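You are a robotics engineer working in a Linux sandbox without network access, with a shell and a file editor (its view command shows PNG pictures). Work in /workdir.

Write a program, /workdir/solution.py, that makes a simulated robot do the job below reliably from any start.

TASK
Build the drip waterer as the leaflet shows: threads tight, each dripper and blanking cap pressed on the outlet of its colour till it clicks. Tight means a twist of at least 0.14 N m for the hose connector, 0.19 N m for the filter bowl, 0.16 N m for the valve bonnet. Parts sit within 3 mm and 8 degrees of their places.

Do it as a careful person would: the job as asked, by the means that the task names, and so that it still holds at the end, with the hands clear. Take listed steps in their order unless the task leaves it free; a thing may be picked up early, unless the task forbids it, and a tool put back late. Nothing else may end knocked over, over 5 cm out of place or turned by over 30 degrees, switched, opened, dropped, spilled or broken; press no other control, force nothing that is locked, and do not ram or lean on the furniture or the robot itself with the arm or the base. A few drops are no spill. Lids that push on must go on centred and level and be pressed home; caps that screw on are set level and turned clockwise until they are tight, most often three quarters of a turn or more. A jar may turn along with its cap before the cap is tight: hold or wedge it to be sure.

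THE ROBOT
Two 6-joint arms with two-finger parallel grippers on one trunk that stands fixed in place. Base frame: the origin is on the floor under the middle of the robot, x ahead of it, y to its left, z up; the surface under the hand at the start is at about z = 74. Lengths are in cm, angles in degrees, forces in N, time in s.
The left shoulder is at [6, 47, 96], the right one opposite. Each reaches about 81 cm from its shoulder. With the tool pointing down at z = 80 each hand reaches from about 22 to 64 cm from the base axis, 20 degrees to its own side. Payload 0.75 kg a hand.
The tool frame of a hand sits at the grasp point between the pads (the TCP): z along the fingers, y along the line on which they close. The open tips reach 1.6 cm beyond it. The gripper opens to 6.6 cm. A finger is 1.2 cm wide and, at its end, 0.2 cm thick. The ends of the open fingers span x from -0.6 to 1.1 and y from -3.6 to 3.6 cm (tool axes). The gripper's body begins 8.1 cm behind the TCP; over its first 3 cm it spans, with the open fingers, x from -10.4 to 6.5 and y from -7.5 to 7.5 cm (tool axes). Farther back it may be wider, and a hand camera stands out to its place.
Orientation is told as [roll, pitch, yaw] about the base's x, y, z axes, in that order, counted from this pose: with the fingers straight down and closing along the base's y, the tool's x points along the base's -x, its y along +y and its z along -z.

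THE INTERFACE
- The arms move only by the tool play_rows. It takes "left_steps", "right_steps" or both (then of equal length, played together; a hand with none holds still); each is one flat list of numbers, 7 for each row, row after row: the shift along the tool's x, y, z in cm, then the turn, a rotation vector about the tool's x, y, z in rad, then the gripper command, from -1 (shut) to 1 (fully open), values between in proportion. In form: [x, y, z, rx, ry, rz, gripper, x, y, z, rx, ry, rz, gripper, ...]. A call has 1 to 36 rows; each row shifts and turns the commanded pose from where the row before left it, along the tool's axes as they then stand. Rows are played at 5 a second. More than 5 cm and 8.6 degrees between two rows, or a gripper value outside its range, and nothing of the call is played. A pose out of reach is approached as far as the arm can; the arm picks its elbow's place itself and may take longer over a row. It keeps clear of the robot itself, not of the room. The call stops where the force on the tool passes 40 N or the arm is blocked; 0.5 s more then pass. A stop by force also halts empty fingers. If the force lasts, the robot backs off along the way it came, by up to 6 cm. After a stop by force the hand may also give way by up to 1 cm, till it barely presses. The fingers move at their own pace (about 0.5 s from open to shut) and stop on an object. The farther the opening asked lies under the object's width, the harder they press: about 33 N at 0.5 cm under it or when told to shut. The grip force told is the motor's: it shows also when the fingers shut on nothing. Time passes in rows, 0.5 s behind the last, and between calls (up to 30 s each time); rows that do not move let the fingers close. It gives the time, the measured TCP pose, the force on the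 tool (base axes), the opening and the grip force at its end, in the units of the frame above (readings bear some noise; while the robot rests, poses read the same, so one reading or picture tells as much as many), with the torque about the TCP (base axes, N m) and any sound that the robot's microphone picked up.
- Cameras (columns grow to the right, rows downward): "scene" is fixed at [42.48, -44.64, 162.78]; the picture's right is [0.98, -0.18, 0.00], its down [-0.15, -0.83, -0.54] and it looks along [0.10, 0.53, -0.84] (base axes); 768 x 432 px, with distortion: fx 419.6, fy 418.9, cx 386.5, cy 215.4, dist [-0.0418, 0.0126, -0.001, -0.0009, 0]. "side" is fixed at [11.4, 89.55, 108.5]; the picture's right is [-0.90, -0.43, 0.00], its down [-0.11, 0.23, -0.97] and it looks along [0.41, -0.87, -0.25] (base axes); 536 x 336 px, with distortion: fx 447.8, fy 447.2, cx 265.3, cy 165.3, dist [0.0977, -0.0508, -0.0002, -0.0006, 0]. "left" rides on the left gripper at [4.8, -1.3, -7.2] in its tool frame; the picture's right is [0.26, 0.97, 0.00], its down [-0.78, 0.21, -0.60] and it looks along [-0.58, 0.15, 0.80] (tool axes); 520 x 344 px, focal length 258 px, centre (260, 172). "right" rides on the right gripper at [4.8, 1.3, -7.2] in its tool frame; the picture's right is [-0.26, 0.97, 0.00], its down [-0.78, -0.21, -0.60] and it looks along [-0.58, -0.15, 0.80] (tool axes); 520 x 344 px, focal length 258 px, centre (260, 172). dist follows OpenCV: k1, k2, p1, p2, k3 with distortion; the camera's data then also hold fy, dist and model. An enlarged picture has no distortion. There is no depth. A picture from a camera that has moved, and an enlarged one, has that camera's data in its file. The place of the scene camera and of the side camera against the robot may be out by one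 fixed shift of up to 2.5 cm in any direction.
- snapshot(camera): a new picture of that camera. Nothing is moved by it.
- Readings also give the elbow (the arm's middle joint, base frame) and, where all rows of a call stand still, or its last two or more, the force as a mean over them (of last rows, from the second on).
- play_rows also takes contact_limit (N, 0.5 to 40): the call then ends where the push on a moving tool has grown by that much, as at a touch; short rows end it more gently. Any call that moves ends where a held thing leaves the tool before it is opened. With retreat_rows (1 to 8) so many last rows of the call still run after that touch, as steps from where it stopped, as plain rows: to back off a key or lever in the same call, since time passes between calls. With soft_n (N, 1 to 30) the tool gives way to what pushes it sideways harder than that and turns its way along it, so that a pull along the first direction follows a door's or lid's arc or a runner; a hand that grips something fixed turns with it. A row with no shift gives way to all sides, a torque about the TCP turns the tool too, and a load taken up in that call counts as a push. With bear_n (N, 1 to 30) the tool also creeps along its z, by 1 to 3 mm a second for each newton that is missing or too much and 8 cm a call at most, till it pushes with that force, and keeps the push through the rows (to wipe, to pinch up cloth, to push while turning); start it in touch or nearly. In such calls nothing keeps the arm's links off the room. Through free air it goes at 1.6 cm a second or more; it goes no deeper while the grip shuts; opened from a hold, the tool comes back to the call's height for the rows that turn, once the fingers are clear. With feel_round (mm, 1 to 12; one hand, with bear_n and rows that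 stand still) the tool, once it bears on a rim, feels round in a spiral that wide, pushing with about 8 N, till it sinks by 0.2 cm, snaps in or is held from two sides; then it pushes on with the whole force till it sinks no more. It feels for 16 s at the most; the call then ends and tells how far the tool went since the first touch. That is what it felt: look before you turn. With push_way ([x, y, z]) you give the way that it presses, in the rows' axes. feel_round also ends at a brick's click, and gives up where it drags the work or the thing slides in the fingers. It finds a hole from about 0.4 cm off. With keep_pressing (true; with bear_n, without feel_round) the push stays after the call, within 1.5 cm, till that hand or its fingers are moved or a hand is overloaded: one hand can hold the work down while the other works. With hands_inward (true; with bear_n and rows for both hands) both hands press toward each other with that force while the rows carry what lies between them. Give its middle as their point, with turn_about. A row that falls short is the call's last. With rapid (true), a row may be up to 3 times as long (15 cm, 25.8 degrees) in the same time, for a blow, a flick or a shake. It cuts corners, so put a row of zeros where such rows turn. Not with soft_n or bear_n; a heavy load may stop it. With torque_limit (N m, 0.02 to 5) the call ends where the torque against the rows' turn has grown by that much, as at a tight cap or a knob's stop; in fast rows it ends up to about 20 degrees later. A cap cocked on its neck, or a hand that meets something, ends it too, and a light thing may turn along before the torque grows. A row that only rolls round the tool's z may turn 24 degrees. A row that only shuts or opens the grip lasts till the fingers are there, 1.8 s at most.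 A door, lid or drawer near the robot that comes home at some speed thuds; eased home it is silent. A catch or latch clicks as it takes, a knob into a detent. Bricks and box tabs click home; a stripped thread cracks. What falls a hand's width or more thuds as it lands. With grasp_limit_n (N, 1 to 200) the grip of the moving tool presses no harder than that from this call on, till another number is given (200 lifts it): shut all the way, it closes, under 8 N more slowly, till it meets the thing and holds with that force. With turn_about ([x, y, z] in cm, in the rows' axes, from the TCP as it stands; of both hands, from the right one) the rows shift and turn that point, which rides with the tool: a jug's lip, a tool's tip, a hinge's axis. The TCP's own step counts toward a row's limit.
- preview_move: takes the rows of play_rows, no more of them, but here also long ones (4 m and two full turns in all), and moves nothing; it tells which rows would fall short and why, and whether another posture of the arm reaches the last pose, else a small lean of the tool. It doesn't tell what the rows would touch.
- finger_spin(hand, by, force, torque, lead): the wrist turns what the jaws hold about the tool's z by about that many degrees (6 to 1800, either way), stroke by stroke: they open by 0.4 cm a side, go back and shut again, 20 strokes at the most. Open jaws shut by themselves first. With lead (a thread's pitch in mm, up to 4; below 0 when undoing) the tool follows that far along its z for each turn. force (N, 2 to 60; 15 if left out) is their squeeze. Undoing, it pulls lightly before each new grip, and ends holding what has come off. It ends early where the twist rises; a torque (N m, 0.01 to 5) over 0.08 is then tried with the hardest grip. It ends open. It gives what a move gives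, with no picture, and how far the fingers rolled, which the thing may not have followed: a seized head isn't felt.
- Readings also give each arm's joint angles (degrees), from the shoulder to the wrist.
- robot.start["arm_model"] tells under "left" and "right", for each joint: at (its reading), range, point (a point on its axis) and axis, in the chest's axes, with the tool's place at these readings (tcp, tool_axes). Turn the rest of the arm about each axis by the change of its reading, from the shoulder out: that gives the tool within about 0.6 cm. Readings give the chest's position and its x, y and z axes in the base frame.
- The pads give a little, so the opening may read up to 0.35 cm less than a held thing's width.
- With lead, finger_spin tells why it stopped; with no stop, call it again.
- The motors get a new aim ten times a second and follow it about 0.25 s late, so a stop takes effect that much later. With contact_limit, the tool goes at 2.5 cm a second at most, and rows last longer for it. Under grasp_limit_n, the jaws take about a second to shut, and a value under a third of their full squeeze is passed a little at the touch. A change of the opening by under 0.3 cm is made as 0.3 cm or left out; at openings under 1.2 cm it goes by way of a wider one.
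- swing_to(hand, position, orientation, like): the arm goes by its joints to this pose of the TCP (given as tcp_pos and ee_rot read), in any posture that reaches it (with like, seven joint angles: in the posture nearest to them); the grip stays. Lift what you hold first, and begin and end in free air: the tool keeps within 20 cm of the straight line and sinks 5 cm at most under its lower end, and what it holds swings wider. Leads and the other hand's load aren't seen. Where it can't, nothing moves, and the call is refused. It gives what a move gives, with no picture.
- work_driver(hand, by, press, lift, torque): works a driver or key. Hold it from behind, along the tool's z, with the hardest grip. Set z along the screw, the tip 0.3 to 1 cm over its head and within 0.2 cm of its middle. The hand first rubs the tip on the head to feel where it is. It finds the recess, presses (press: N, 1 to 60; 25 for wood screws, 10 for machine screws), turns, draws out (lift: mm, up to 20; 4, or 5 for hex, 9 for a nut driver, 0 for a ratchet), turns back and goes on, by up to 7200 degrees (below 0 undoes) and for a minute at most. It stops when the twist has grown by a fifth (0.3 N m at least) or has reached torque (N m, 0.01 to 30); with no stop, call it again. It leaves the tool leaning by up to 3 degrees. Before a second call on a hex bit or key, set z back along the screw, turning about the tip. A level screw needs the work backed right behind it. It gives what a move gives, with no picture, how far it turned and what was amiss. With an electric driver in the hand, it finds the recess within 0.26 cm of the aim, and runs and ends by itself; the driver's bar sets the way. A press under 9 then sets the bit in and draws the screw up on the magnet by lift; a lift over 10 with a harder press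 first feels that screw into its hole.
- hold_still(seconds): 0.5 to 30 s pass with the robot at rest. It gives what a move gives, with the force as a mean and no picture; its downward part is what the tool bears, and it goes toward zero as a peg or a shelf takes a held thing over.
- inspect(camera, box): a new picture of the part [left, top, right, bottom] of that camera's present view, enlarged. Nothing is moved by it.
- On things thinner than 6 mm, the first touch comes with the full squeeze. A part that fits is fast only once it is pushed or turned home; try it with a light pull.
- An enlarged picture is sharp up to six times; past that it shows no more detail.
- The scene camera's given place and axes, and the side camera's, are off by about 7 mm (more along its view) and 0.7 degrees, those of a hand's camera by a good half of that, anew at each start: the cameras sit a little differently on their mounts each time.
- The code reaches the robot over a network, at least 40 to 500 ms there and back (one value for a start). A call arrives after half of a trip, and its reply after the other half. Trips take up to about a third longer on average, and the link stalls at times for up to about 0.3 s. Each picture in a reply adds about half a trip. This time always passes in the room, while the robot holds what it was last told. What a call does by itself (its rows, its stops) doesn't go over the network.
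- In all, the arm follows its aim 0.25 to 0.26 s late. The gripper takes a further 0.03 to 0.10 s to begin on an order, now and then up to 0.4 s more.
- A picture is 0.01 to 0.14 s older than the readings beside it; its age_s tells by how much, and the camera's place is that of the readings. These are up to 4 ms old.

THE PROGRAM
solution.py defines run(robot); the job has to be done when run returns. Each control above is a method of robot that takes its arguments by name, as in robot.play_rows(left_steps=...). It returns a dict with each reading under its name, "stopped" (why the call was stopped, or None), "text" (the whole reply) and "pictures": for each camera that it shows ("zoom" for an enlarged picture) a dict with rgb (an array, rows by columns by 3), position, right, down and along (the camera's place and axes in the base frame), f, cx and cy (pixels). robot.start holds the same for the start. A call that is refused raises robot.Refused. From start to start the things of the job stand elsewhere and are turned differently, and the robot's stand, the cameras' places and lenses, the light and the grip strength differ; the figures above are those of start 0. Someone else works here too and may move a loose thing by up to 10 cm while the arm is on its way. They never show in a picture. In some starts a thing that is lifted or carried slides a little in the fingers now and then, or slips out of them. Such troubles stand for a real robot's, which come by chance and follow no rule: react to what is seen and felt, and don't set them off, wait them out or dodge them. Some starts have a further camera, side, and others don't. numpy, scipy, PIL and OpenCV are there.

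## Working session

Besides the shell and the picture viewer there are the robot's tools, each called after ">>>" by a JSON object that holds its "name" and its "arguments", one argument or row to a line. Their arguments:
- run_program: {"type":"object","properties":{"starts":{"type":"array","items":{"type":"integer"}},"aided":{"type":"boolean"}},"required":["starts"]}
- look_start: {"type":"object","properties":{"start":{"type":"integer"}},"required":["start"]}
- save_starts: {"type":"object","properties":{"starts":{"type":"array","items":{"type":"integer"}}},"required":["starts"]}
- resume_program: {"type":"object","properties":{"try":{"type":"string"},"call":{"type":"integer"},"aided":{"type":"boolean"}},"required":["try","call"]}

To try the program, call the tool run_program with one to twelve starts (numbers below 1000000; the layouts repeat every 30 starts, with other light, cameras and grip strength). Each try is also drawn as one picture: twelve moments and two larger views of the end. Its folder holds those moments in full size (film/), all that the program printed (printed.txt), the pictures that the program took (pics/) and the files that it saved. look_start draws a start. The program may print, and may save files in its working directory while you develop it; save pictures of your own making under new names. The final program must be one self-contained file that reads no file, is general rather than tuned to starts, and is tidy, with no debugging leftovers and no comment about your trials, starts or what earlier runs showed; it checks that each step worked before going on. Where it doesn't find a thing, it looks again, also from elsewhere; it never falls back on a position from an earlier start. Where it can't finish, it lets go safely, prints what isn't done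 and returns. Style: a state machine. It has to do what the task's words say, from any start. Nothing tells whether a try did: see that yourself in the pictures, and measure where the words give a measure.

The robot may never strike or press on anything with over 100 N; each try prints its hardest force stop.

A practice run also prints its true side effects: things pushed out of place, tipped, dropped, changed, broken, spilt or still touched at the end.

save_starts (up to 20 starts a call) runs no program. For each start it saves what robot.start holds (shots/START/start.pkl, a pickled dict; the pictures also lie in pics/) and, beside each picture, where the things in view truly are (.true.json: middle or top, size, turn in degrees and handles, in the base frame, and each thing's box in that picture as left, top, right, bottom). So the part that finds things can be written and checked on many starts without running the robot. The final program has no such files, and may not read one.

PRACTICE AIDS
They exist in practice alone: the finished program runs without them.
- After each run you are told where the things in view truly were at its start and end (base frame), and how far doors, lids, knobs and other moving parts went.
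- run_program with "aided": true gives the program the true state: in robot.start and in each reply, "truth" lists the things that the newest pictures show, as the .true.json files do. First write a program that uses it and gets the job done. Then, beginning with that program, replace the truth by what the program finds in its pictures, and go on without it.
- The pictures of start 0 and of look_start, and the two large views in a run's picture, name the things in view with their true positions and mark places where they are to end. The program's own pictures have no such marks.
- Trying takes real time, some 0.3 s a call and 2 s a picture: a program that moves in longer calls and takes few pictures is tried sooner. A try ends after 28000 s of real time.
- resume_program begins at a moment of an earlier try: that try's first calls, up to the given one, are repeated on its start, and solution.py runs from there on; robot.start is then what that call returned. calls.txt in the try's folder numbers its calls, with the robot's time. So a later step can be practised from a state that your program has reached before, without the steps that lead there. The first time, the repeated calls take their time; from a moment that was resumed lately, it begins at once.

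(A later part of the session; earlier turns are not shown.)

```bash
cd /workdir && cat src/h_job.py
```

```text
# ---------------------------------------------------------------- the job

class Step:
    """A step of the leaflet: the part meets the manifold at height entry, and comes to rest at height rest."""

    def __init__(self, stage, kind, seat, entry, rest, twist=None, clicks=False):
        self.stage, self.kind, self.seat, self.entry, self.rest = stage, kind, np.array(seat, float), entry, rest
        self.twist, self.clicks, self.tries = twist, clicks, 0


def leaflet_steps(outlet_kinds):
    """The steps in their order; the twists are readings, which hold the wrist's friction too."""
    tap, filter_, valve = ((PORTS[name][0], 0, SEAT_Z) for name in ("tap", "filter", "valve"))
    steps = [Step(1, SCREEN, filter_, NECK_Z, SEAT_Z),
             Step(2, BOWL, filter_, SEAT_Z + SCREEN.height, 6.7, twist=0.36),
             Step(3, PISTON, valve, NECK_Z, SEAT_Z),
             Step(4, SPRING, np.add(valve, 2.4 * UP), SEAT_Z + PISTON.height, 8.2),
             Step(5, BONNET, valve, 10.2, 6.4, twist=0.32),
             Step(6, CONNECTOR, tap, NECK_Z, 6.4, twist=0.30)]
    steps += [Step(8 if kind is CAP else 7, kind, (*outlet, SEAT_Z), NECK_Z, 5.9, clicks=True)
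              for outlet, kind in zip(OUTLETS, outlet_kinds)]
    return sorted(steps, key=lambda step: step.stage)


# Views of the manifold: place along it, distance, then tilt, yaw and spin of the tool in degrees.
CALIBRATION_VIEWS = [(0, 38, 5, 0, 0), (-3, 30, 25, 20, 0), (0, 28, 0, 0, 70), (3, 28, 0, 0, 140), (0, 26, 20, -30, 40),
                     (-3, 24, -10, 0, 0), (0, 28, 20, 30, -50), (3, 30, 0, 0, -110), (0, 22, 10, 0, -20)]
# Views of an arm's part of the table: bearing from the middle of that part in degrees, reach, spin of the tool.
TABLE_VIEWS = [(0, 38, 0), (0, 54, 0), (0, 69, 0), (22, 62, 20), (22, 44, 20), (-22, 44, -20), (-22, 62, -20),
               (0, 74, 30), (0, 48, 60), (35, 55, 0), (-35, 55, 0)]
LOOSE_FIT = np.diag([1, 1, 1, 0.05, 0.05, 0.05]) ** 2
STANDING_MODES = np.diag([1, 1, 0.5, 0.01, 0.01, 0])[:5]


def held_modes(kind):
    """How a part may sit off its expected place between the pads."""
    pivot, pitch, roll = kind.tips + 0.6, 2 * DEG, 0.7 * DEG
    return np.array([(0.2, 0, 0, 0, 0, 0), (0, 0.1, 0, 0, 0, 0), (0, 0, 0.25, 0, 0, 0),
                     (-pivot * pitch, 0, 0, 0, pitch, 0), (0, pivot * roll, 0, roll, 0, 0)])


class GiveUp(Exception):
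    """The job can't be finished."""


class Job:
    """The state machine: each state does one thing, checks it and names the next state."""

    def __init__(self, robot):
        self.robot, self.arms = robot, [Arm(robot, "left"), Arm(robot, "right")]
        self.calibration, self.room = Calibration(self.arms), Room()
        self.arm, self.steps, self.rings = None, None, [[] for _ in OUTLETS]
        self.part = self.step = self.spot = self.grip = self.place = self.held = self.pull_plan = None
        self.counts = collections.Counter()

    def run(self):
        state = self.calibrate
        while state is not None:
            try:
                self.count("states", 600, "too many attempts")
                state = state()
            except Dropped:
                state = self.after_drop
            except (Obstructed, self.robot.Refused):
                state = self.after_bump
            except GiveUp as reason:
                state = self.give_up(reason)

    # ------------------------------------------------------------ helpers

    def count(self, what, limit, reason):
        self.counts[what] += 1
        if self.counts[what] > limit:
            raise GiveUp(reason)
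        return self.counts[what] - 1

    def use(self, arm):
        """Gives the table to this arm."""
        other = self.arms[arm is self.arms[0]]
        if self.arm is not arm:
            self.arm = other
            other.park()
        self.arm = arm
        return arm

    def arm_for(self, kind):
        return self.arms[kind in RIGHT_KINDS]

    def view(self, target, distance, tilt=0, yaw=0, spin=0):
        """A picture of the target from a new viewpoint, or None where the arm can't get there."""
        pose = viewpoint(self.arm, np.asarray(target, float), distance, tilt * DEG, yaw * DEG, spin * DEG)
        if pose is None:
            return None
        self.arm.opening = FULL_OPENING
        self.arm.travel(pose)
        return self.arm.photograph()

    def see_manifold(self, picture):
        """Measures the manifold near its last place; tells whether it is there."""
        guess, covariance = self.calibration.expect(self.arm)
        mounted = self.room.mounted_cylinders()
        for search in (False, True)[int(np.trace(covariance[:3, :3]) > 0.3 ** 2):]:
            start = search_manifold(picture, guess, covariance + 0.02 * LOOSE_FIT, mounted) if search else None
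            pose, information, matched, expected = fit_manifold([picture], guess, LOOSE_FIT, mounted, start)
            if matched > max(0.45 * expected, 15):
                self.calibration.add(self.arm, pose, information)
                self.room.manifold = self.calibration.manifold
                picture.pose = self.arm.pose @ self.arm.camera
                for ring, colours in zip(self.rings, ring_colours(picture, pose, mounted)):
                    ring += list(colours)
                return True
        return False

    def find_manifold(self):
        """Looks for the manifold from high above, with no idea of where it stands."""
        for x, y, yaw in [(52, 11, 25), (60, 11, 0), (44, 11, 25), (52, 22, 10), (52, 0, 40)]:
            picture = self.view((x, y, TABLE), 46, 5, yaw)
            place = spot_manifold(picture) if picture else None
            for turned in (0, np.pi) if place else ():
                pose = on_table(place[0], place[1], place[2] + turned)
                self.calibration.relocate(pose, 2.0 if self.room.manifold is None else 1.0, 4 * DEG)
                if self.see_manifold(picture):
                    return
        raise GiveUp("the manifold can't be found")

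    def measure_manifold(self, views):
        """Looks at the manifold from these viewpoints, and searches for it where it has gone."""
        misses = 0
        for along, distance, *angles in views:
            picture = self.view(apply(self.room.manifold, (along + 2 - 4 * self.arm.sign, -1, 4)), distance, *angles)
            misses = 0 if picture is None or self.see_manifold(picture) else misses + 1
            if misses == 2:
                self.find_manifold()

    def see_parts(self, picture):
        """Takes the loose parts that the picture shows into the room."""
        found = find_parts(picture, self.room, LEFT_KINDS + RIGHT_KINDS)
        for part in found:
            self.room.enter(part, sum(step.kind is part.kind for step in self.steps))
        return found

    def see_standing(self, picture, kind, pose, spread):
        """Where a part stands that is expected at the pose, or None where it isn't there."""
        modes = STANDING_MODES * (spread, spread, spread, 1, 1, 1)
        seen, support = fit_part(picture, kind, inverse(picture.pose) @ pose, modes)
        return picture.pose @ seen if support > 0.42 else None

    def see_held(self):
        """Measures the part in the fingers and the manifold under it; tells which of them were seen."""
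        picture, kind = self.arm.photograph(), self.part.kind
        fits = [fit_part(picture, kind, self.held, held_modes(kind))]
        if fits[0][1] < 0.55:
            fits.append(fit_part(picture, kind, self.held, 3.5 * held_modes(kind)))
        pose, support = max(fits, key=lambda fit: fit[1])
        if support > 0.35:
            self.held = pose
        picture.hide(apply(self.held, kind.hull()), 0.01)
        return support > 0.35, self.step is None or self.see_manifold(picture)

    def foot(self):
        """The foot of the held part in the manifold's frame."""
        return (inverse(self.room.manifold) @ self.arm.pose @ self.arm.camera @ self.held)[:3, 3]

    def holding(self, position, yaw):
        """The tool's pose that has the held part upright at the position."""
        return frame(rot_z(yaw), position) @ inverse(self.arm.camera @ self.held)

    def let_go(self, lift=4.0):
        self.arm.unload()
        self.arm.set_fingers(self.arm.width + 0.9)
        self.held = None
        self.arm.lift(lift)

    def plan_move(self, part, sweep=()):
        """Plans to set a part down at a free spot; tells whether that can be done."""
        arm = self.arm_for(part.kind)
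        for spot in free_spots(arm, self.room, part, sweep):
            cost, grip, place = plan_transfer(arm, self.room, part, spot, 4.0)
            if grip is not None:
                self.part, self.step, self.spot, self.grip, self.place = part, None, spot, grip, place
                return True
        return False

    def plan_freeing(self, part, sweep=()):
        """Plans to move a part, or else the neighbour that keeps the fingers from it."""
        self.count("moves", 25, "there is no room to take the " + part.kind.name)
        others = sorted(self.room.loose, key=lambda other: norm(other.middle - part.middle))
        toward = unit((self.arm_for(part.kind).shoulder - part.middle) * (1, 1, 0))
        others.sort(key=lambda other: other is not part and norm(other.middle - part.middle - 6 * toward))
        if not any(self.plan_move(other, sweep) for other in others[:4]):
            raise GiveUp("there is no room to take the " + part.kind.name)

    # ------------------------------------------------------------ states

    def calibrate(self):
        """Finds the manifold, and by it the errors of both arms and their cameras; reads the rings."""
        for arm in self.arms[::-1]:
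            self.use(arm)
            if self.room.manifold is None:
                self.find_manifold()
            self.measure_manifold(CALIBRATION_VIEWS)
        self.steps = leaflet_steps(outlet_kinds(self.rings))
        return self.choose

    def missing(self, kinds):
        return [kind for kind in kinds if sum(step.kind is kind for step in self.steps)
                > sum(part.kind is kind for part in self.room.loose)]

    def survey(self):
        """Looks over the table for the parts whose places aren't known."""
        self.count("surveys", 5, "parts can't be found")
        for arm, kinds in zip(self.arms, (LEFT_KINDS, RIGHT_KINDS)):
            for bearing, reach, spin in TABLE_VIEWS:
                if self.missing(kinds):
                    self.use(arm)
                    way = rot_z((bearing * arm.sign + (-8 if arm.sign > 0 else 33)) * DEG)[:, 0]
                    picture = self.view((*(arm.shoulder + reach * way)[:2], TABLE), 34, 0, 0, spin)
                    if picture is not None:
                        self.see_parts(picture)
        return self.choose

    def choose(self):
        """Decides what is to be done next."""
        if not self.steps:
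            return self.finish
        if self.missing(LEFT_KINDS + RIGHT_KINDS):
            return self.survey
        seats = [step.seat for step in self.steps]
        if reach_lacking(self.room.manifold, self.arms, seats) > (0.9 if self.counts["pulls"] < 2 else 1.8):
            self.pull_plan = plan_pull(self.arms, self.room, seats)
            if self.pull_plan is None:
                raise GiveUp("the manifold is out of reach")
            blocking = in_the_way(self.room, self.pull_plan[-1])
            if not blocking:
                return self.pull
            self.plan_freeing(blocking[0], self.pull_plan[-1])
            return self.approach
        options = []
        for step, part in itertools.product(self.steps, self.room.loose):
            if step.stage == self.steps[0].stage and part.kind is step.kind:
                cost, grip, place = plan_transfer(self.arm_for(part.kind), self.room, part,
                                                  apply(self.room.manifold, step.seat), step.entry - step.rest + 3)
                options.append((cost, step, part, grip, place))
        cost, self.step, self.part, self.grip, self.place = min(
            options, key=lambda option: option[0] + 0.8 * option[1].seat[0])
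        if cost > 9 and not (cost < np.inf and self.part.moved):
            self.plan_freeing(self.part)
        return self.approach

    def pull(self):
        """Pulls the manifold nearer by one of its ports."""
        self.count("pulls", 7, "the manifold can't be pulled into reach")
        arm, pose, opening, shift, sweep = self.pull_plan
        self.use(arm).opening = opening
        self.part = None
        hover = shifted(pose, 3.3 * UP)
        arm.travel(hover)
        arm.settle(hover, across=0.12)
        before = self.room.manifold
        if not self.see_manifold(arm.photograph()) or norm((self.room.manifold - before)[:3, 3]) > 0.4:
            return self.relocate
        arm.sink_to(pose[2, 3])
        arm.set_fingers(0, FULL_SQUEEZE)
        start = arm.pose[:3, 3]
        with contextlib.suppress(Dropped, Obstructed):
            arm.drag(shift)
        gone = int(np.clip(round((arm.pose[:3, 3] - start) @ unit(shift)), 0, len(sweep) - 1))
        arm.set_fingers(opening)
        self.room.manifold = sweep[gone]
        return self.relocate

    def relocate(self):
        """Measures the manifold anew after it has moved."""
        self.calibration.relocate(self.room.manifold, 1.2, 5 * DEG)
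        self.measure_manifold(CALIBRATION_VIEWS[0::4])
        return self.choose

    def approach(self):
        """Comes over the part in two stages, and looks at it each time."""
        self.count("approaches", 70, "the parts can't be taken")
        arm, part, kind = self.use(self.arm_for(self.part.kind)), self.part, self.part.kind
        arm.opening = FULL_OPENING
        arm.travel(overlook(arm, self.place @ self.grip))
        before = [(other, other.middle) for other in self.room.loose]
        found = self.see_parts(arm.photograph())
        if not any(other.kind is kind and norm(other.middle - part.middle) < 0.5 for other in found):
            self.room.loose = [other for other in self.room.loose if other is not part]
            return self.choose
        if any(other not in self.room.loose or norm(other.middle - middle) > 1.2 for other, middle in before):
            return self.choose
        self.place[:3, 3] = part.pose[:3, 3]
        near = shifted(self.place @ self.grip, (kind.height - kind.tips + 0.8) * UP)
        arm.opening = 2 * kind.radius + 1.4
        arm.slide(arm.raised(near, arm.pose[2, 3] - 2), near)
        seen = self.see_standing(arm.photograph(), kind, self.place, 0.35)
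        if seen is None:
            self.room.loose.remove(part)
            return self.choose
        self.place[:3, 3] = np.append(seen[:2, 3], TABLE + np.clip(seen[2, 3] - TABLE, -0.3, 0.3))
        return self.take

    def take(self):
        """Grips the part and lifts it."""
        arm, kind, pose = self.arm, self.part.kind, self.place @ self.grip
        arm.settle(shifted(pose, (kind.height - kind.tips + 0.7) * UP), across=0.08)
        arm.sink_to(pose[2, 3])
        arm.set_fingers(0, kind.squeeze)
        self.room.loose.remove(self.part)
        if abs(arm.width - 2 * kind.radius) > 0.45:
            arm.set_fingers(2 * kind.radius + 1.4)
            return self.choose
        held = inverse(arm.pose) @ self.place
        held[1, 3] = 0
        self.held = inverse(arm.camera) @ frame(inverse(self.grip)[:3, :3], held[:3, 3])
        arm.push(2 * UP, 0.5)
        return self.set_down if self.step is None else self.carry

    def set_down(self):
        """Stands the held part on a free spot of the table."""
        arm, part, self.step = self.arm, self.part, None
        self.see_held()
        spots = free_spots(arm, self.room, part)
        for spot in spots if self.spot is None else [self.spot, *spots]:
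            place = stance(arm, self.room, spot, inverse(arm.camera @ self.held), arm.width + 0.9)[1]
            if place is not None:
                arm.travel(shifted(self.holding(spot, heading(place[:, 0])), 2.5 * UP))
                self.see_held()
                goal = self.holding(spot, heading(place[:, 0]))
                arm.settle(shifted(goal, 1.0 * UP), across=0.4)
                arm.sink_to(goal[2, 3] - 0.05)
                foot = (arm.pose @ arm.camera @ self.held)[:2, 3]
                part.pose, part.moved, self.spot = on_table(*foot), True, None
                self.let_go()
                self.room.loose.append(part)
                return self.choose
        raise GiveUp("there is no room to set down the " + part.kind.name)

    def carry(self):
        """Brings the held part over its seat."""
        arm, step, self.spot = self.arm, self.step, None
        self.count(("carries", step), 6, "the " + step.kind.name + " can't be brought to its place")
        seat = apply(self.room.manifold, (*step.seat[:2], step.rest))
        place = stance(arm, self.room, seat, inverse(arm.camera @ self.held), arm.width + 0.7,
                       step.entry - step.rest + 3)[1]
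        if place is None:
            return self.set_down
        self.place = place
        arm.travel(self.holding(seat + (step.entry - step.rest + 1.5) * UP, heading(place[:, 0])))
        self.calibration.relocate(self.room.manifold, 0.15, 0.4 * DEG)
        return self.align

    def align(self):
        """Sets the part's foot just over its seat, by eye."""
        arm, step = self.arm, self.step
        aim = np.append(step.seat[:2], step.entry + 0.45)
        for attempt in range(5):
            part_seen, manifold_seen = self.see_held()
            if not (part_seen and manifold_seen):
                return self.set_down if manifold_seen else self.lost_manifold
            goal = self.holding(apply(self.room.manifold, aim), heading(self.place[:, 0]))
            miss = self.foot() - aim
            if attempt and norm(miss[:2]) < 0.06 + 0.015 * attempt and abs(miss[2]) < 0.3:
                break
            if self.room.clearance(apply(shifted(goal, (step.rest - aim[2]) * UP), gripper_points(round(arm.width, 1)))) < 0.1:
                return self.set_down
            arm.settle(goal, (arm.camera @ self.held)[:3, 3])
        return self.insert

    def lost_manifold(self):
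        """Sets the part down and looks for the manifold."""
        self.count("lost", 4, "the manifold can't be seen")
        self.set_down()
        return self.relocate

    def insert(self):
        """Lowers the part onto its seat and checks that it went in."""
        arm, step = self.arm, self.step
        arm.push((step.rest - self.foot()[2] - 0.2) * UP, 0.25)
        for _ in range(3):
            if self.foot()[2] > step.rest + 0.12:
                arm.push(-0.2 * UP)
        self.see_held()
        if self.foot()[2] > step.rest + 0.35:
            self.count(("inserts", step), 6, "the " + step.kind.name + " doesn't go in")
            arm.push((step.entry - step.rest + 2) * UP)
            return self.align
        if step.clicks:
            return self.press
        self.let_go(0 if step.twist else 3.5)
        return self.screw if step.twist else self.check

    def press(self):
        """Presses the part down till it clicks."""
        arm = self.arm
        with contextlib.suppress(Obstructed):
            for force in (6, 5, 4, 4, 4, 4, 3, 3, 3, 3):
                if not arm.snapped:
                    arm.bear(-force * UP)
        self.let_go(3.5)
        if not arm.snapped:
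            raise GiveUp("the " + self.step.kind.name + " doesn't click")
        return self.check

    def screw(self):
        """Turns the part clockwise, stroke by stroke, till it is tight."""
        arm, step, kind = self.arm, self.step, self.step.kind
        strokes = plan_strokes(arm, self.room, apply(self.room.manifold, step.seat), kind)
        if strokes is None:
            raise GiveUp("the " + kind.name + " can't be turned")
        seated, first, last = strokes
        opening, slack, turned = 2 * kind.radius + 0.6, step.rest - step.seat[2], 0.0
        arm.push((kind.height - kind.tips + 0.8) * UP, 0.8)
        arm.opening = opening + 0.3
        hover = shifted(seated, (slack + kind.height - kind.tips + 0.7) * UP)
        arm.swing(shifted(hover, 1.5 * UP))
        arm.settle(hover, across=0.06)
        while turned < 4.6 * 2 * np.pi:
            arm.sink_to(seated[2, 3] + slack * max(1 - turned / (6 * np.pi), 0))
            arm.set_fingers(0, FULL_SQUEEZE)
            if abs(arm.width - 2 * kind.radius) > 0.45:
                break
            begin, stroke = arm.joints[5], last - arm.joints[5]
            free = arm.push(-slack * stroke / (6 * np.pi) * UP, roll=stroke, roll_step=8 * DEG, torque_limit=0.17)
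            tight = (not free or arm.twist > 0.6 * step.twist) and self.tighten(last + 6 * DEG)
            turned += arm.joints[5] - begin
            arm.set_fingers(opening)
            if tight:
                arm.push((kind.height - kind.tips + 1) * UP, 0.8)
                return self.check
            arm.push((0, 0, 0), roll=first - arm.aim[5])
        raise GiveUp("the " + kind.name + " doesn't get tight")

    def tighten(self, last):
        """Turns on in small steps while the twist keeps up; tells whether the part is tight."""
        arm, low, high = self.arm, 0, 0
        while arm.joints[5] < last and low < 4 and high < 2:
            high = high + 1 if arm.twist > self.step.twist else 0
            low = low + 1 if arm.twist < 0.45 * self.step.twist else 0
            if high < 2:
                arm.push((0, 0, 0), roll=(0.7 if high else 3) * DEG)
        return high == 2

    def check(self):
        """Looks whether the part sits at its place."""
        step, picture = self.step, self.arm.photograph()
        self.room.mounted.append((step.kind, step.seat))
        self.calibration.relocate(self.room.manifold, 0.4, 1.2 * DEG)
        self.see_manifold(picture)
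        seat = self.room.manifold @ frame(None, step.seat)
        seen = self.see_standing(picture, step.kind, seat, 0.4)
        self.seen = None if seen is None else (inverse(seat) @ seen)[:3, 3]
        self.steps.remove(step)
        return self.choose

    def after_drop(self):
        """Goes on without the part that has slipped out."""
        self.count("drops", 8, "parts keep slipping from the fingers")
        self.held = None
        self.arm.rise()
        return self.choose

    def after_bump(self):
        """Backs off from whatever stopped the arm."""
        self.count("bumps", 10, "the arm keeps being stopped")
        if self.held is None:
            self.arm.set_fingers(max(self.arm.opening, self.arm.width + 0.6))
        self.arm.rise()
        if self.held is not None:
            return self.set_down
        return self.calibrate if self.steps is None else self.relocate

    def finish(self):
        """Takes the hands clear."""
        for arm in self.arms:
            arm.park()

    def give_up(self, reason):
        """Lets go safely and tells what isn't done."""
        print("Not finished: %s. Not done: %s." % (
            reason, ", ".join(step.kind.name for step in self.steps) if self.steps else "all steps"))
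        with contextlib.suppress(Dropped, Obstructed, GiveUp, self.robot.Refused):
            if self.held is not None:
                self.set_down()
            self.arm.set_fingers(max(self.arm.opening, self.arm.width + 0.6))
            self.finish()


def run(robot):
    Job(robot).run()
```

```bash
cd /workdir && for f in dev/build.sh dev/harness.py dev/trace.py dev/truth_eyes.py dev/resume.py dev/calls.py dev/fits.py dev/show.py dev/load.py tmp/exp_ins.py; do echo "=== $f"; cat $f; done; ls runs; df -h /workdir | tail -1
```

```text
=== dev/build.sh
#!/bin/bash
# build.sh [extra files...]: src + extras -> solution.py
cd /workdir; cat src/*.py "$@" > solution.py; python3 -m py_compile solution.py && wc -l solution.py
=== dev/harness.py

# ================================================================ DEV HARNESS
import pickle, time, traceback
np.set_printoptions(precision=2, suppress=True, linewidth=220)
LOG = []
def note(tag, **kw): LOG.append(dict(kind='note', tag=tag, n=SPY.count, **kw))
def extra(r): return [l for l in r['text'].split('\n') if not l.startswith(('left_','right_','chest','time','left joints','right joints'))]
class Spy:
    def __init__(s, robot):
        s.r = robot; s.start = robot.start; s.Refused = robot.Refused; s.count = 0; s.truth = robot.start.get('truth'); s.tag=''; s.time=0
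    def __getattr__(s, name):
        f = getattr(s.r, name)
        def call(**kw):
            r = f(**kw); s.count += 1; s.time=r.get('time_s',s.time)
            if r.get('truth'): s.truth = r['truth']
            pics = {k: {**p, 'rgb': cv2.imencode('.png', np.ascontiguousarray(p['rgb']))[1]} for k, p in (r.get('pictures') or {}).items()}
            LOG.append(dict(kind=name, n=s.count, tag=s.tag, kw={k: v for k, v in kw.items()}, r={k: v for k, v in r.items() if k != 'pictures'}, pics=pics))
            return r
        return call
def manT(truth):
    m = [t for t in truth if t['name'] == 'drip manifold'][0]
    return on_table(m['centre'][0], m['centre'][1], m['yaw'] * DEG)
def thing(name, truth=None):
    return [t for t in (truth or SPY.truth) if t['name'] == name]
def zoom_on(cam, X, half, tag):
    c = cams()[cam]; d = np.array(X, float) - c['position']; z = d @ c['along']
    u = c['cx'] + c['f'] * (d @ c['right']) / z; v = c['cy'] + c['f'] * (d @ c['down']) / z; h = half * c['f'] / z
    H, W = c['rgb'].shape[:2]; u = np.clip(u, h * 1.6, W - h * 1.6); v = np.clip(v, h, H - h)
    SPY.tag = tag; r = SPY.inspect(camera=cam, box=[int(u - 1.6 * h), int(v - h), int(u + 1.6 * h), int(v + h)]); SPY.tag = ''
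    return r
def run(robot):
    global SPY
    SPY = Spy(robot)
    try: main(SPY)
    except Exception: traceback.print_exc()
    finally: pickle.dump(LOG, open('log.pkl', 'wb'))
import base64, zlib, io
class _P(pickle.Pickler):
    def persistent_id(s, o):
        if o is SPY: return 'spy'
        if isinstance(o, type) and globals().get(o.__name__) is o and o.__module__ == Spy.__module__: return o.__name__
class _U(pickle.Unpickler):
    def persistent_load(s, i): return SPY if i == 'spy' else globals()[i]
def checkpoint(tag, obj):
    b = io.BytesIO(); _P(b).dump(obj); LOG.append(dict(kind='check', tag=tag, n=SPY.count, blob=base64.b64encode(zlib.compress(b.getvalue())).decode(), truth=SPY.truth, cams=cams()))
def cams(): return globals().get('CAMS') or {k: {**p, 'rgb': np.zeros(p['rgb'].shape[:2] + (0,))} for k, p in SPY.start['pictures'].items()}
def restore():
    SPY.count = RESUME['n']; SPY.truth = pickle.loads(RESUME['truth']); globals()['CAMS'] = pickle.loads(RESUME['cams'])
    return _U(io.BytesIO(zlib.decompress(base64.b64decode(RESUME['blob'])))).load()
=== dev/trace.py
# ---- tracing
def _where(job, name):
    ts = [t for t in (SPY.truth or []) if t['name'] == name]
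    return ts
def P(*a):
    with open('trace.txt', 'a') as f: print('%4d %3d' % (SPY.time, SPY.count), *a, file=f)
    if str(a[0]) in ('!!', 'LYING'): print('%d' % SPY.count, ' '.join(map(str, a))[:110], flush=True)
def _wrap_state(name):
    f = getattr(Job, name)
    def g(self):
        SPY.tag = name + ' ' + (self.part.kind.name if self.part else ''); SPY.job = self
        if name in CHECK: checkpoint(SPY.tag, (self, name))
        try: nxt = f(self)
        except (Dropped, Obstructed, GiveUp, SPY.Refused) as e: P('!!', SPY.tag, type(e).__name__, str(e)[:110]); raise
        info = ''
        if name == 'choose' and nxt.__name__ == 'approach': info = '%s -> %s tilt %d az %d at %s' % (self.part.kind.name, 'seat' if self.step else self.spot[:2], angle_between(self.grip[:3, 2], -UP) / DEG + .5, wrap(heading(self.place[:, 0]) - self.arm_for(self.part.kind).bearing(self.place[:3, 3])) / DEG, self.place[:2, 3])
        if name == 'take' and self.held is not None: info = 'w %.2f held-plan %s' % (self.arm.width, (self.grip @ self.arm.camera @ self.held)[:3, 3])
        if name in ('align', 'insert') and self.held is not None and self.step: H = self.grip @ self.arm.camera @ self.held; info = 'foot %s inhand %s %s F %s' % (self.foot() - np.append(self.step.seat[:2], self.step.rest), H[:3, 3], (H[:2, 2] / DEG).round(1), self.arm.force.round())
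        if name == 'check': info = 'seen %s' % getattr(self, 'seen', '')
        if name in ('relocate', 'calibrate'): info = 'M %s %.1f lack %.1f' % (self.room.manifold[:2, 3], heading(self.room.manifold[:, 0]) / DEG, reach_lacking(self.room.manifold, self.arms, [s.seat for s in self.steps]))
        P(name, '>', nxt.__name__ if nxt else None, info, *SAY); SAY.clear()
        if STOP(self, name): return None
        return nxt
    g.__name__ = name; setattr(Job, name, g)
SAY = []; CHECK = ('choose', 'align', 'insert', 'press', 'screw', 'check', 'after_drop', 'after_bump'); STOP = lambda job, name: False
for _n in 'calibrate survey choose pull relocate approach take set_down carry align lost_manifold insert press screw check after_drop after_bump finish'.split() + globals().get('MORE_STATES', []):
    if hasattr(Job, _n): _wrap_state(_n)
_photo = Arm.photograph
def _photograph(self, box=None):
    p = _photo(self, box); note('pose', side=self.side, pose=self.pose, cam=self.camera, w=self.width, M=SPY.job.room.manifold, mounted=[(k.name, s) for k, s in SPY.job.room.mounted]); return p
Arm.photograph = _photograph
_fit = fit_part
def fit_part(picture, kind, guess, modes):
    T, s = _fit(picture, kind, guess, modes)
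    if modes is not globals().get('_QUIET'): note('fit', kind_=kind.name, guess=guess, modes=modes, T=T, s=s, cam=picture.pose); SAY.append('s%.2f' % s)
    return T, s
_fm = fit_manifold
def fit_manifold(*a, **k):
    r = _fm(*a, **k); SAY.append('m%d/%d' % r[2:]); return r
_settle = Arm.settle
def _st(self, goal, point=(0, 0, 0), **k):
    n = SPY.count; _settle(self, goal, point, **k); SAY.append('set%d:%.2f' % (SPY.count - n, norm(self.miss(goal, point)[:2])))
Arm.settle = _st
_bear = Arm.bear
def _b(self, f):
    try: _bear(self, f)
    finally: SAY.append('F%d/%d%s' % (self.force[2], norm(self.force[:2]), '*' * self.snapped))
Arm.bear = _b
_push = Arm.push
def _p(self, *a, **k):
    r = _push(self, *a, **k)
    if k.get('roll', 0) > 0: SAY.append('%s%.2f' % ('|' if 'torque_limit' in k else '', self.twist) + ('' if r else '!'))
    return r
Arm.push = _p
def main(robot):
    if 'RESUME' in globals():
        job, name = restore(); job.arm.update({**job.arm.reply}); state = getattr(job, name); job.calibrate, first = (lambda: (job.__dict__.pop('calibrate'), state)[1]), 0
        SPY.job = job; job.run()
    else: job = SPY.job = Job(robot); job.run()
    print('left:', len(job.steps), {k: v for k, v in job.counts.items() if isinstance(k, str)})
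=== dev/truth_eyes.py
KIND = {k.name: k for k in LEFT_KINDS + RIGHT_KINDS}
def outlet_kinds(rings): return [DRIPPERS['blue'], CAP, DRIPPERS['yellow'], CAP, DRIPPERS['green'], DRIPPERS['red']]
def find_parts(picture, room, kinds):
    job = SPY.job; out = []
    if not hasattr(job, 'X'): job.X = shifted(np.eye(4), room.manifold[:3, 3] - manT(SPY.start['truth'])[:3, 3])
    for t in SPY.truth:
        if t['name'] in KIND and t['foot_top_z'][0] < 74.5:
            if t['tilt'] > 20: P('LYING', t); raise GiveUp('lying')
            arm = job.arms[t['name'] not in [k.name for k in LEFT_KINDS]]; sh = arm.shoulder[:2]; m = manT(SPY.start['truth'])[:2, 3] - sh
            a = heading(m + job.X[:2, 3]) - heading(m); c = rot_z(a)[:2, :2] @ (np.array(t['centre'][:2]) - sh) + sh
            if picture.shows(picture.project(apply(inverse(picture.pose), t['centre']))): out.append(Loose(KIND[t['name']], on_table(*c), 1))
    return out
=== dev/resume.py
import sys,pickle,glob
log=pickle.load(open(f'/workdir/runs/{sys.argv[1]}/log.pkl','rb'));cs=[e for e in log if e['kind']=='check']
if len(sys.argv)<3: print([(i,e['tag'],e['n']) for i,e in enumerate(cs)]);sys.exit()
e=cs[int(sys.argv[2])] if sys.argv[2].lstrip('-').isdigit() else [e for e in cs if e['tag']==sys.argv[2]][-1]
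open('/workdir/tmp/resume.py','w').write('RESUME = '+repr(dict(n=e['n'],blob=e['blob'],truth=pickle.dumps(e['truth']),cams=pickle.dumps(e['cams'])))+'\n');print(e['tag'],'call',e['n'])
=== dev/calls.py
exec(open('/workdir/dev/load.py').read())
log=getlog(sys.argv[1]);a,b=int(sys.argv[2]),int(sys.argv[3])
for e in log:
    if not a<=e['n']<=b or e['kind'] in('note','check'): continue
    r=e['r'];kw={k[:4]:v for k,v in e['kw'].items() if 'steps' not in k};s=''
    for side in('left','right'):
        if side+'_steps' in e['kw']:
            R=np.reshape(e['kw'][side+'_steps'],(-1,7));s+=f"{len(R)}r {R[:,:3].sum(0)} {np.degrees(R[:,3:6].sum(0)).round()} > {r[side+'_tcp_pos']} {r[side+'_ee_rot']} F{np.round(r[side+'_force']).astype(int).tolist()} M{r[side+'_ft_torque'][2]} w{r[side+'_grip_width']} g{r[side+'_gripper_force']:.0f}"
    x=[l[:150] for l in r['text'].split('\n') if not l.startswith(('left_','right_','chest','time','left joints','right joints'))] if 'snap' not in e['kind'] and 'insp' not in e['kind'] else ''
    print(e['n'],'%.0f'%r.get('time_s',0),e['kind'][:4] if e['kind']!='play_rows' else '',e['tag'][:6],*[f'{k}={v}' for k,v in kw.items() if k!='gras'],s.replace(', ',' '),x or '')
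=== dev/fits.py
# fits.py RUN calls  : overlays of the last fit for each picture, whole picture or crop
exec(open('/workdir/dev/load.py').read())
def fit_views(run,ns,half=None,whole=False):
    log=getlog(run);ims=[];labels=[]
    for e,n in shots(run):
        if e['n'] not in ns: continue
        p=picture_of(e,n);fs=[x for x in log if x['kind']=='note' and x['tag']=='fit' and x['n']==e['n']]
        if whole or not fs:
            im=bgr(p,1,0.8);M=inverse(p.pose)@n['M'];cyl=[(s[:2],r,s[2]+t) for k,s in n['mounted'] for r,_,t,_ in KIND[k].layers()]
            pts=LINE_POINTS[unblocked(LINE_POINTS,inverse(M)[:3,3],cyl)];px=p.project(apply(M,pts));dots(im,px[p.shows(px)],(0,0,255),r=.6)
            cs,_=cv2.findContours(p.hidden,cv2.RETR_LIST,cv2.CHAIN_APPROX_SIMPLE);cv2.drawContours(im,cs,-1,(255,0,0),1)
        else:
            f=max(fs,key=lambda x:x['s']);im=overlay(p,KIND[f['kind_']],f['T'],half=half)
        ims.append(im);labels.append(f"{e['n']} {e['tag']}")
    return ims,labels
if __name__=='__main__':
    ims=[];labels=[];whole='w' in sys.argv
    a=[x for x in sys.argv[1:] if x!='w']
    for run,sel in zip(a[::2],a[1::2]):
        ns=[]
        for p in sel.split(','):
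            q=p.split('-');ns+=list(range(int(q[0]),int(q[-1])+1))
        i,l=fit_views(run,ns,3.2,whole);ims+=i;labels+=l
    save(ims,3 if whole else 4,520 if whole else 390,labels)
=== dev/show.py
exec(open('/workdir/dev/load.py').read())
import re
log=getlog(sys.argv[1]);es=[e for e in log if e.get('pics')]
sel=sys.argv[2]
if re.fullmatch(r'[\d,\-]+',sel):
    ns=[];
    for p in sel.split(','):
        a=p.split('-');ns+=list(range(int(a[0]),int(a[-1])+1))
    es=[e for e in es if e['n'] in ns]
else: es=[e for e in es if re.search(sel,e['tag'])]
cols=int(sys.argv[3]) if len(sys.argv)>3 else 3;es=es[:int(sys.argv[4]) if len(sys.argv)>4 else 12]
save([np.ascontiguousarray(pdata(e)['rgb'][:,:,::-1]) for e in es],cols,1560//cols,[f"{e['n']} {e['tag']}" for e in es])
=== dev/load.py
import glob,pickle,sys,time
import numpy as np
np.set_printoptions(precision=2,suppress=True,linewidth=220)
for _f in sorted(glob.glob('/workdir/src/*.py')): exec(compile(open(_f).read(),_f,'exec'))
sys.path.insert(0,'/workdir/dev')
from mont import mont
def manT(truth):
    m=[t for t in truth if t['name']=='drip manifold'][0]
    return on_table(m['centre'][0],m['centre'][1],m['yaw']*DEG)
def dots(im,px,col,k=1,r=1):
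    for p in np.reshape(px,(-1,2)):
        if np.all(np.abs(p)<5000): cv2.circle(im,tuple(np.int32(np.round(((p+.5)*k-.5)*8))),int(r*8),col,-1,cv2.LINE_AA,3)
def bgr(p,k=1,g=1):
    im=cv2.resize(p.rgb[:,:,::-1],None,fx=k,fy=k,interpolation=cv2.INTER_CUBIC)
    return np.ascontiguousarray((255*(im/255.)**g).astype(np.uint8))
def plot(series,w=500,h=330,title=''):
    im=np.full((h,w,3),255,np.uint8);A=np.vstack([np.c_[x,y] for x,y in series]);lo,hi=A.min(0),A.max(0);lo,hi=lo-.05*(hi-lo)-1e-9,hi+.05*(hi-lo)+1e-9
    P=lambda a:np.c_[(a[:,0]-lo[0])/(hi[0]-lo[0])*w,(hi[1]-a[:,1])/(hi[1]-lo[1])*h]
    o=P(np.zeros((1,2)))[0].clip(-9,5000).astype(int);cv2.line(im,(o[0],0),(o[0],h),(200,200,200));cv2.line(im,(0,o[1]),(w,o[1]),(200,200,200))
    cols=[(255,0,0),(0,160,0),(0,0,255),(200,0,200),(0,160,200),(200,160,0),(0,0,0),(120,120,120)]
    for k,(x,y) in enumerate(series): dots(im,P(np.c_[x,y]),cols[k%8],r=2)
    cv2.putText(im,f'{title} x[{lo[0]:.2f},{hi[0]:.2f}] y[{lo[1]:.2f},{hi[1]:.2f}]',(3,14),0,.45,(0,0,0));cv2.rectangle(im,(0,0),(w-1,h-1),(0,0,0));return im
def getlog(run):
    return pickle.load(open(glob.glob(f'/workdir/runs/{run}*/log.pkl')[0] if '_' not in run else f'/workdir/runs/{run}/log.pkl','rb'))
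def pdata(e):
    p=list(e['pics'].values())[0];return {**p,'rgb':cv2.imdecode(p['rgb'],1)}
def readT(r,side): return frame(Rotation.from_euler('xyz',r[side+'_ee_rot'],degrees=True).as_matrix()@TOOL_DOWN,r[side+'_tcp_pos'])
SH={'left':np.array([6,47,96.]),'right':np.array([6,-47,96.])}
def save(ims,cols=3,w=500,labels=None,name='a'): cv2.imwrite(f'/workdir/tmp/{name}.png',mont(ims,cols,w,labels))
import base64,zlib,io
class _U(pickle.Unpickler):
    def persistent_load(s,i): return None if i=='spy' else globals()[i]
def unblob(e): return _U(io.BytesIO(zlib.decompress(base64.b64decode(e['blob'])))).load()
import json
def layout(n):
    T={}
    for f in glob.glob(f'/workdir/shots/{n%30}/pics/*.true.json'):
        d=json.load(open(f))
        for t in (d if isinstance(d,list) else d.get('things',d.get('truth'))): T[(t['name'],round(t['centre'][0]),round(t['centre'][1]))]=t
    return list(T.values())
KIND={k.name:k for k in LEFT_KINDS+RIGHT_KINDS}
def shots(run):
    """(entry, Picture with true-ish pose, pose note) for each tagged hand picture"""
    log=getlog(run);out=[]
    for e,n in zip(log,log[1:]+[{}]):
        if e.get('pics') and n.get('kind')=='note' and n['tag']=='look': n=log[log.index(n)+1] if False else [x for x in log if x['kind']=='note' and x['tag']=='pose' and x['n']==e['n']][:1];n=n[0] if isinstance(n,list) and n else (n or {})
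        if e.get('pics') and n.get('kind')=='note' and n['tag']=='pose': out.append((e,n))
    return out
def picture_of(e,n):
    p=Picture(pdata(e));p.pose=n['pose']@n['cam']
    for side in(-1,1): p.hide(apply(inverse(n['cam']),(FINGER+(0,n['w']/2,0))*(1,side,1)),0.02)
    return p
def overlay(p,kind,pose,size=390,marks=True,half=None):
    c=apply(pose,[0,0,kind.height/2]);u=p.project(c);h=(half or np.hypot(kind.radius,kind.height/2)*1.15)*p.f/c[2];k=size/(2*h)
    A=np.array([[k,0,size/2-k*u[0]],[0,k,size/2-k*u[1]]]);im=cv2.warpAffine(p.rgb[:,:,::-1],A,(size,size),flags=cv2.INTER_CUBIC)
    pts,_=visible_edges(p,kind,pose);dots(im,p.project(apply(pose,pts))@A[:,:2].T+A[:,2],(255,0,255),r=1)
    return im
=== tmp/exp_ins.py
_ls = leaflet_steps
def leaflet_steps(k):
    s = _ls(k)
    for t in s: t.stage -= 10 * (t.stage >= 7)
    return sorted(s, key=lambda t: t.stage)
STOP = lambda job, name: name == 'check' and len(job.steps) <= 6
def insert(self):
    arm, step = self.arm, self.step; rng = np.random.default_rng(SPY.count)
    aim = np.append(step.seat[:2], step.entry); arm.snapped = False
    for k in range(8):
        out = self.room.manifold[:3, :3].T @ rot_z(arm.bearing(arm.pose[:3, 3]))[:, 0]
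        off = np.append(rng.uniform(-.08, .08, 2), 0.35) - 0.14 * out
        pt = (arm.camera @ self.held)[:3, 3]
        arm.settle(self.holding(apply(self.room.manifold, aim + off), heading(self.place[:, 0])), pt, across=0.1, height=0.15, tries=4)
        self.see_held(); f = [self.foot() - aim]; F = [arm.force]; pt = (arm.camera @ self.held)[:3, 3]; H = self.grip @ arm.camera @ self.held
        def play(*a, **kw):
            r = Arm.play(arm, *a, **kw); f.append(self.foot() - aim); F.append(arm.force); return r
        arm.play = play
        ok = arm.comb(pt, TABLE + step.entry - 0.3, 0.22)
        del arm.play
        self.see_held(); H2 = self.grip @ arm.camera @ self.held
        note('try', f=np.array(f), F=np.array(F), k=step.kind.name, H=H, H2=H2, g=self.foot() - aim, M=self.room.manifold, yaw=arm.bearing(arm.pose[:3, 3]), ok=ok, tilt=angle_between(arm.pose[:3, 2], -UP) / DEG)
        SAY.clear()
        if ok and k >= 2: break
        arm.lift(1.2 - f[-1][2]); self.see_held()
    arm.push((step.rest - self.foot()[2] - 0.1) * UP, 0.25); P('down', self.foot() - aim, arm.force)
    return self.press
Job.insert = insert
003_start10
004_start10
005_start1
005_start10
005_start14
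005_start2
006_start16
006_start2
006_start25
006_start28
007_start0
008_start0
009_start2
010_start2
010_start26
011_start2
011_start26
012_start26
013_start26
014_start26
015_start26
016_start26
017_start14
017_start7
018_start14
019_start14
020_start14
020_start2
021_start14
021_start2
021_start26
021_start5
022_start11
022_start2
022_start26
022_start8
023_start11
023_start2
023_start26
023_start8
/dev/vda        252G  3.1G   79G   4% /
```

View /workdir/start0/pics/000_scene.png

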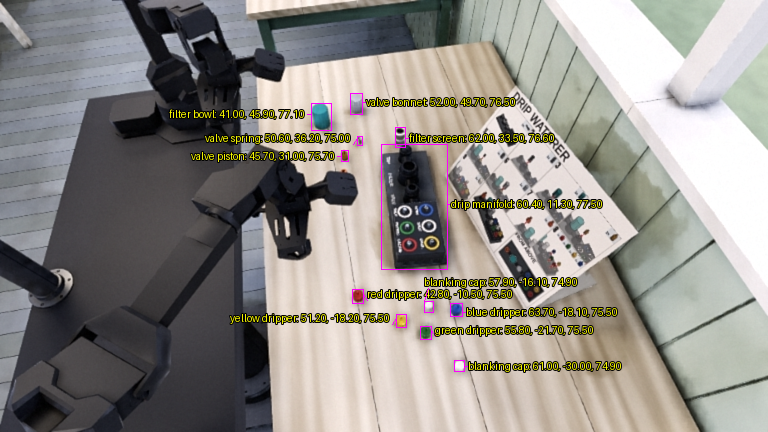

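```bash
cd /workdir && rm -f tmp/a.png; grep -n "connector\|lost" runs/021_start26/trace.txt | head -20; python3 dev/fits.py 021_start26 474-492 w
```

```text
4: 145 101 choose > approach hose connector -> [45. 42.] tilt 0 az 0 at [36.3  27.95]
48: 789 460 choose > approach hose connector -> seat tilt 0 az 0 at [45.13 41.89]
52: 822 480 align > lost_manifold foot [0.6  0.19 2.48] inhand [-0.05  0.05  0.01] [0.1 0.1] F [1. 0. 4.] s0.83 m38/97 m38/97
54: 842 493 lost_manifold > relocate 
56: 858 504 choose > approach hose connector -> seat tilt 0 az 0 at [54.88 39.94]
```

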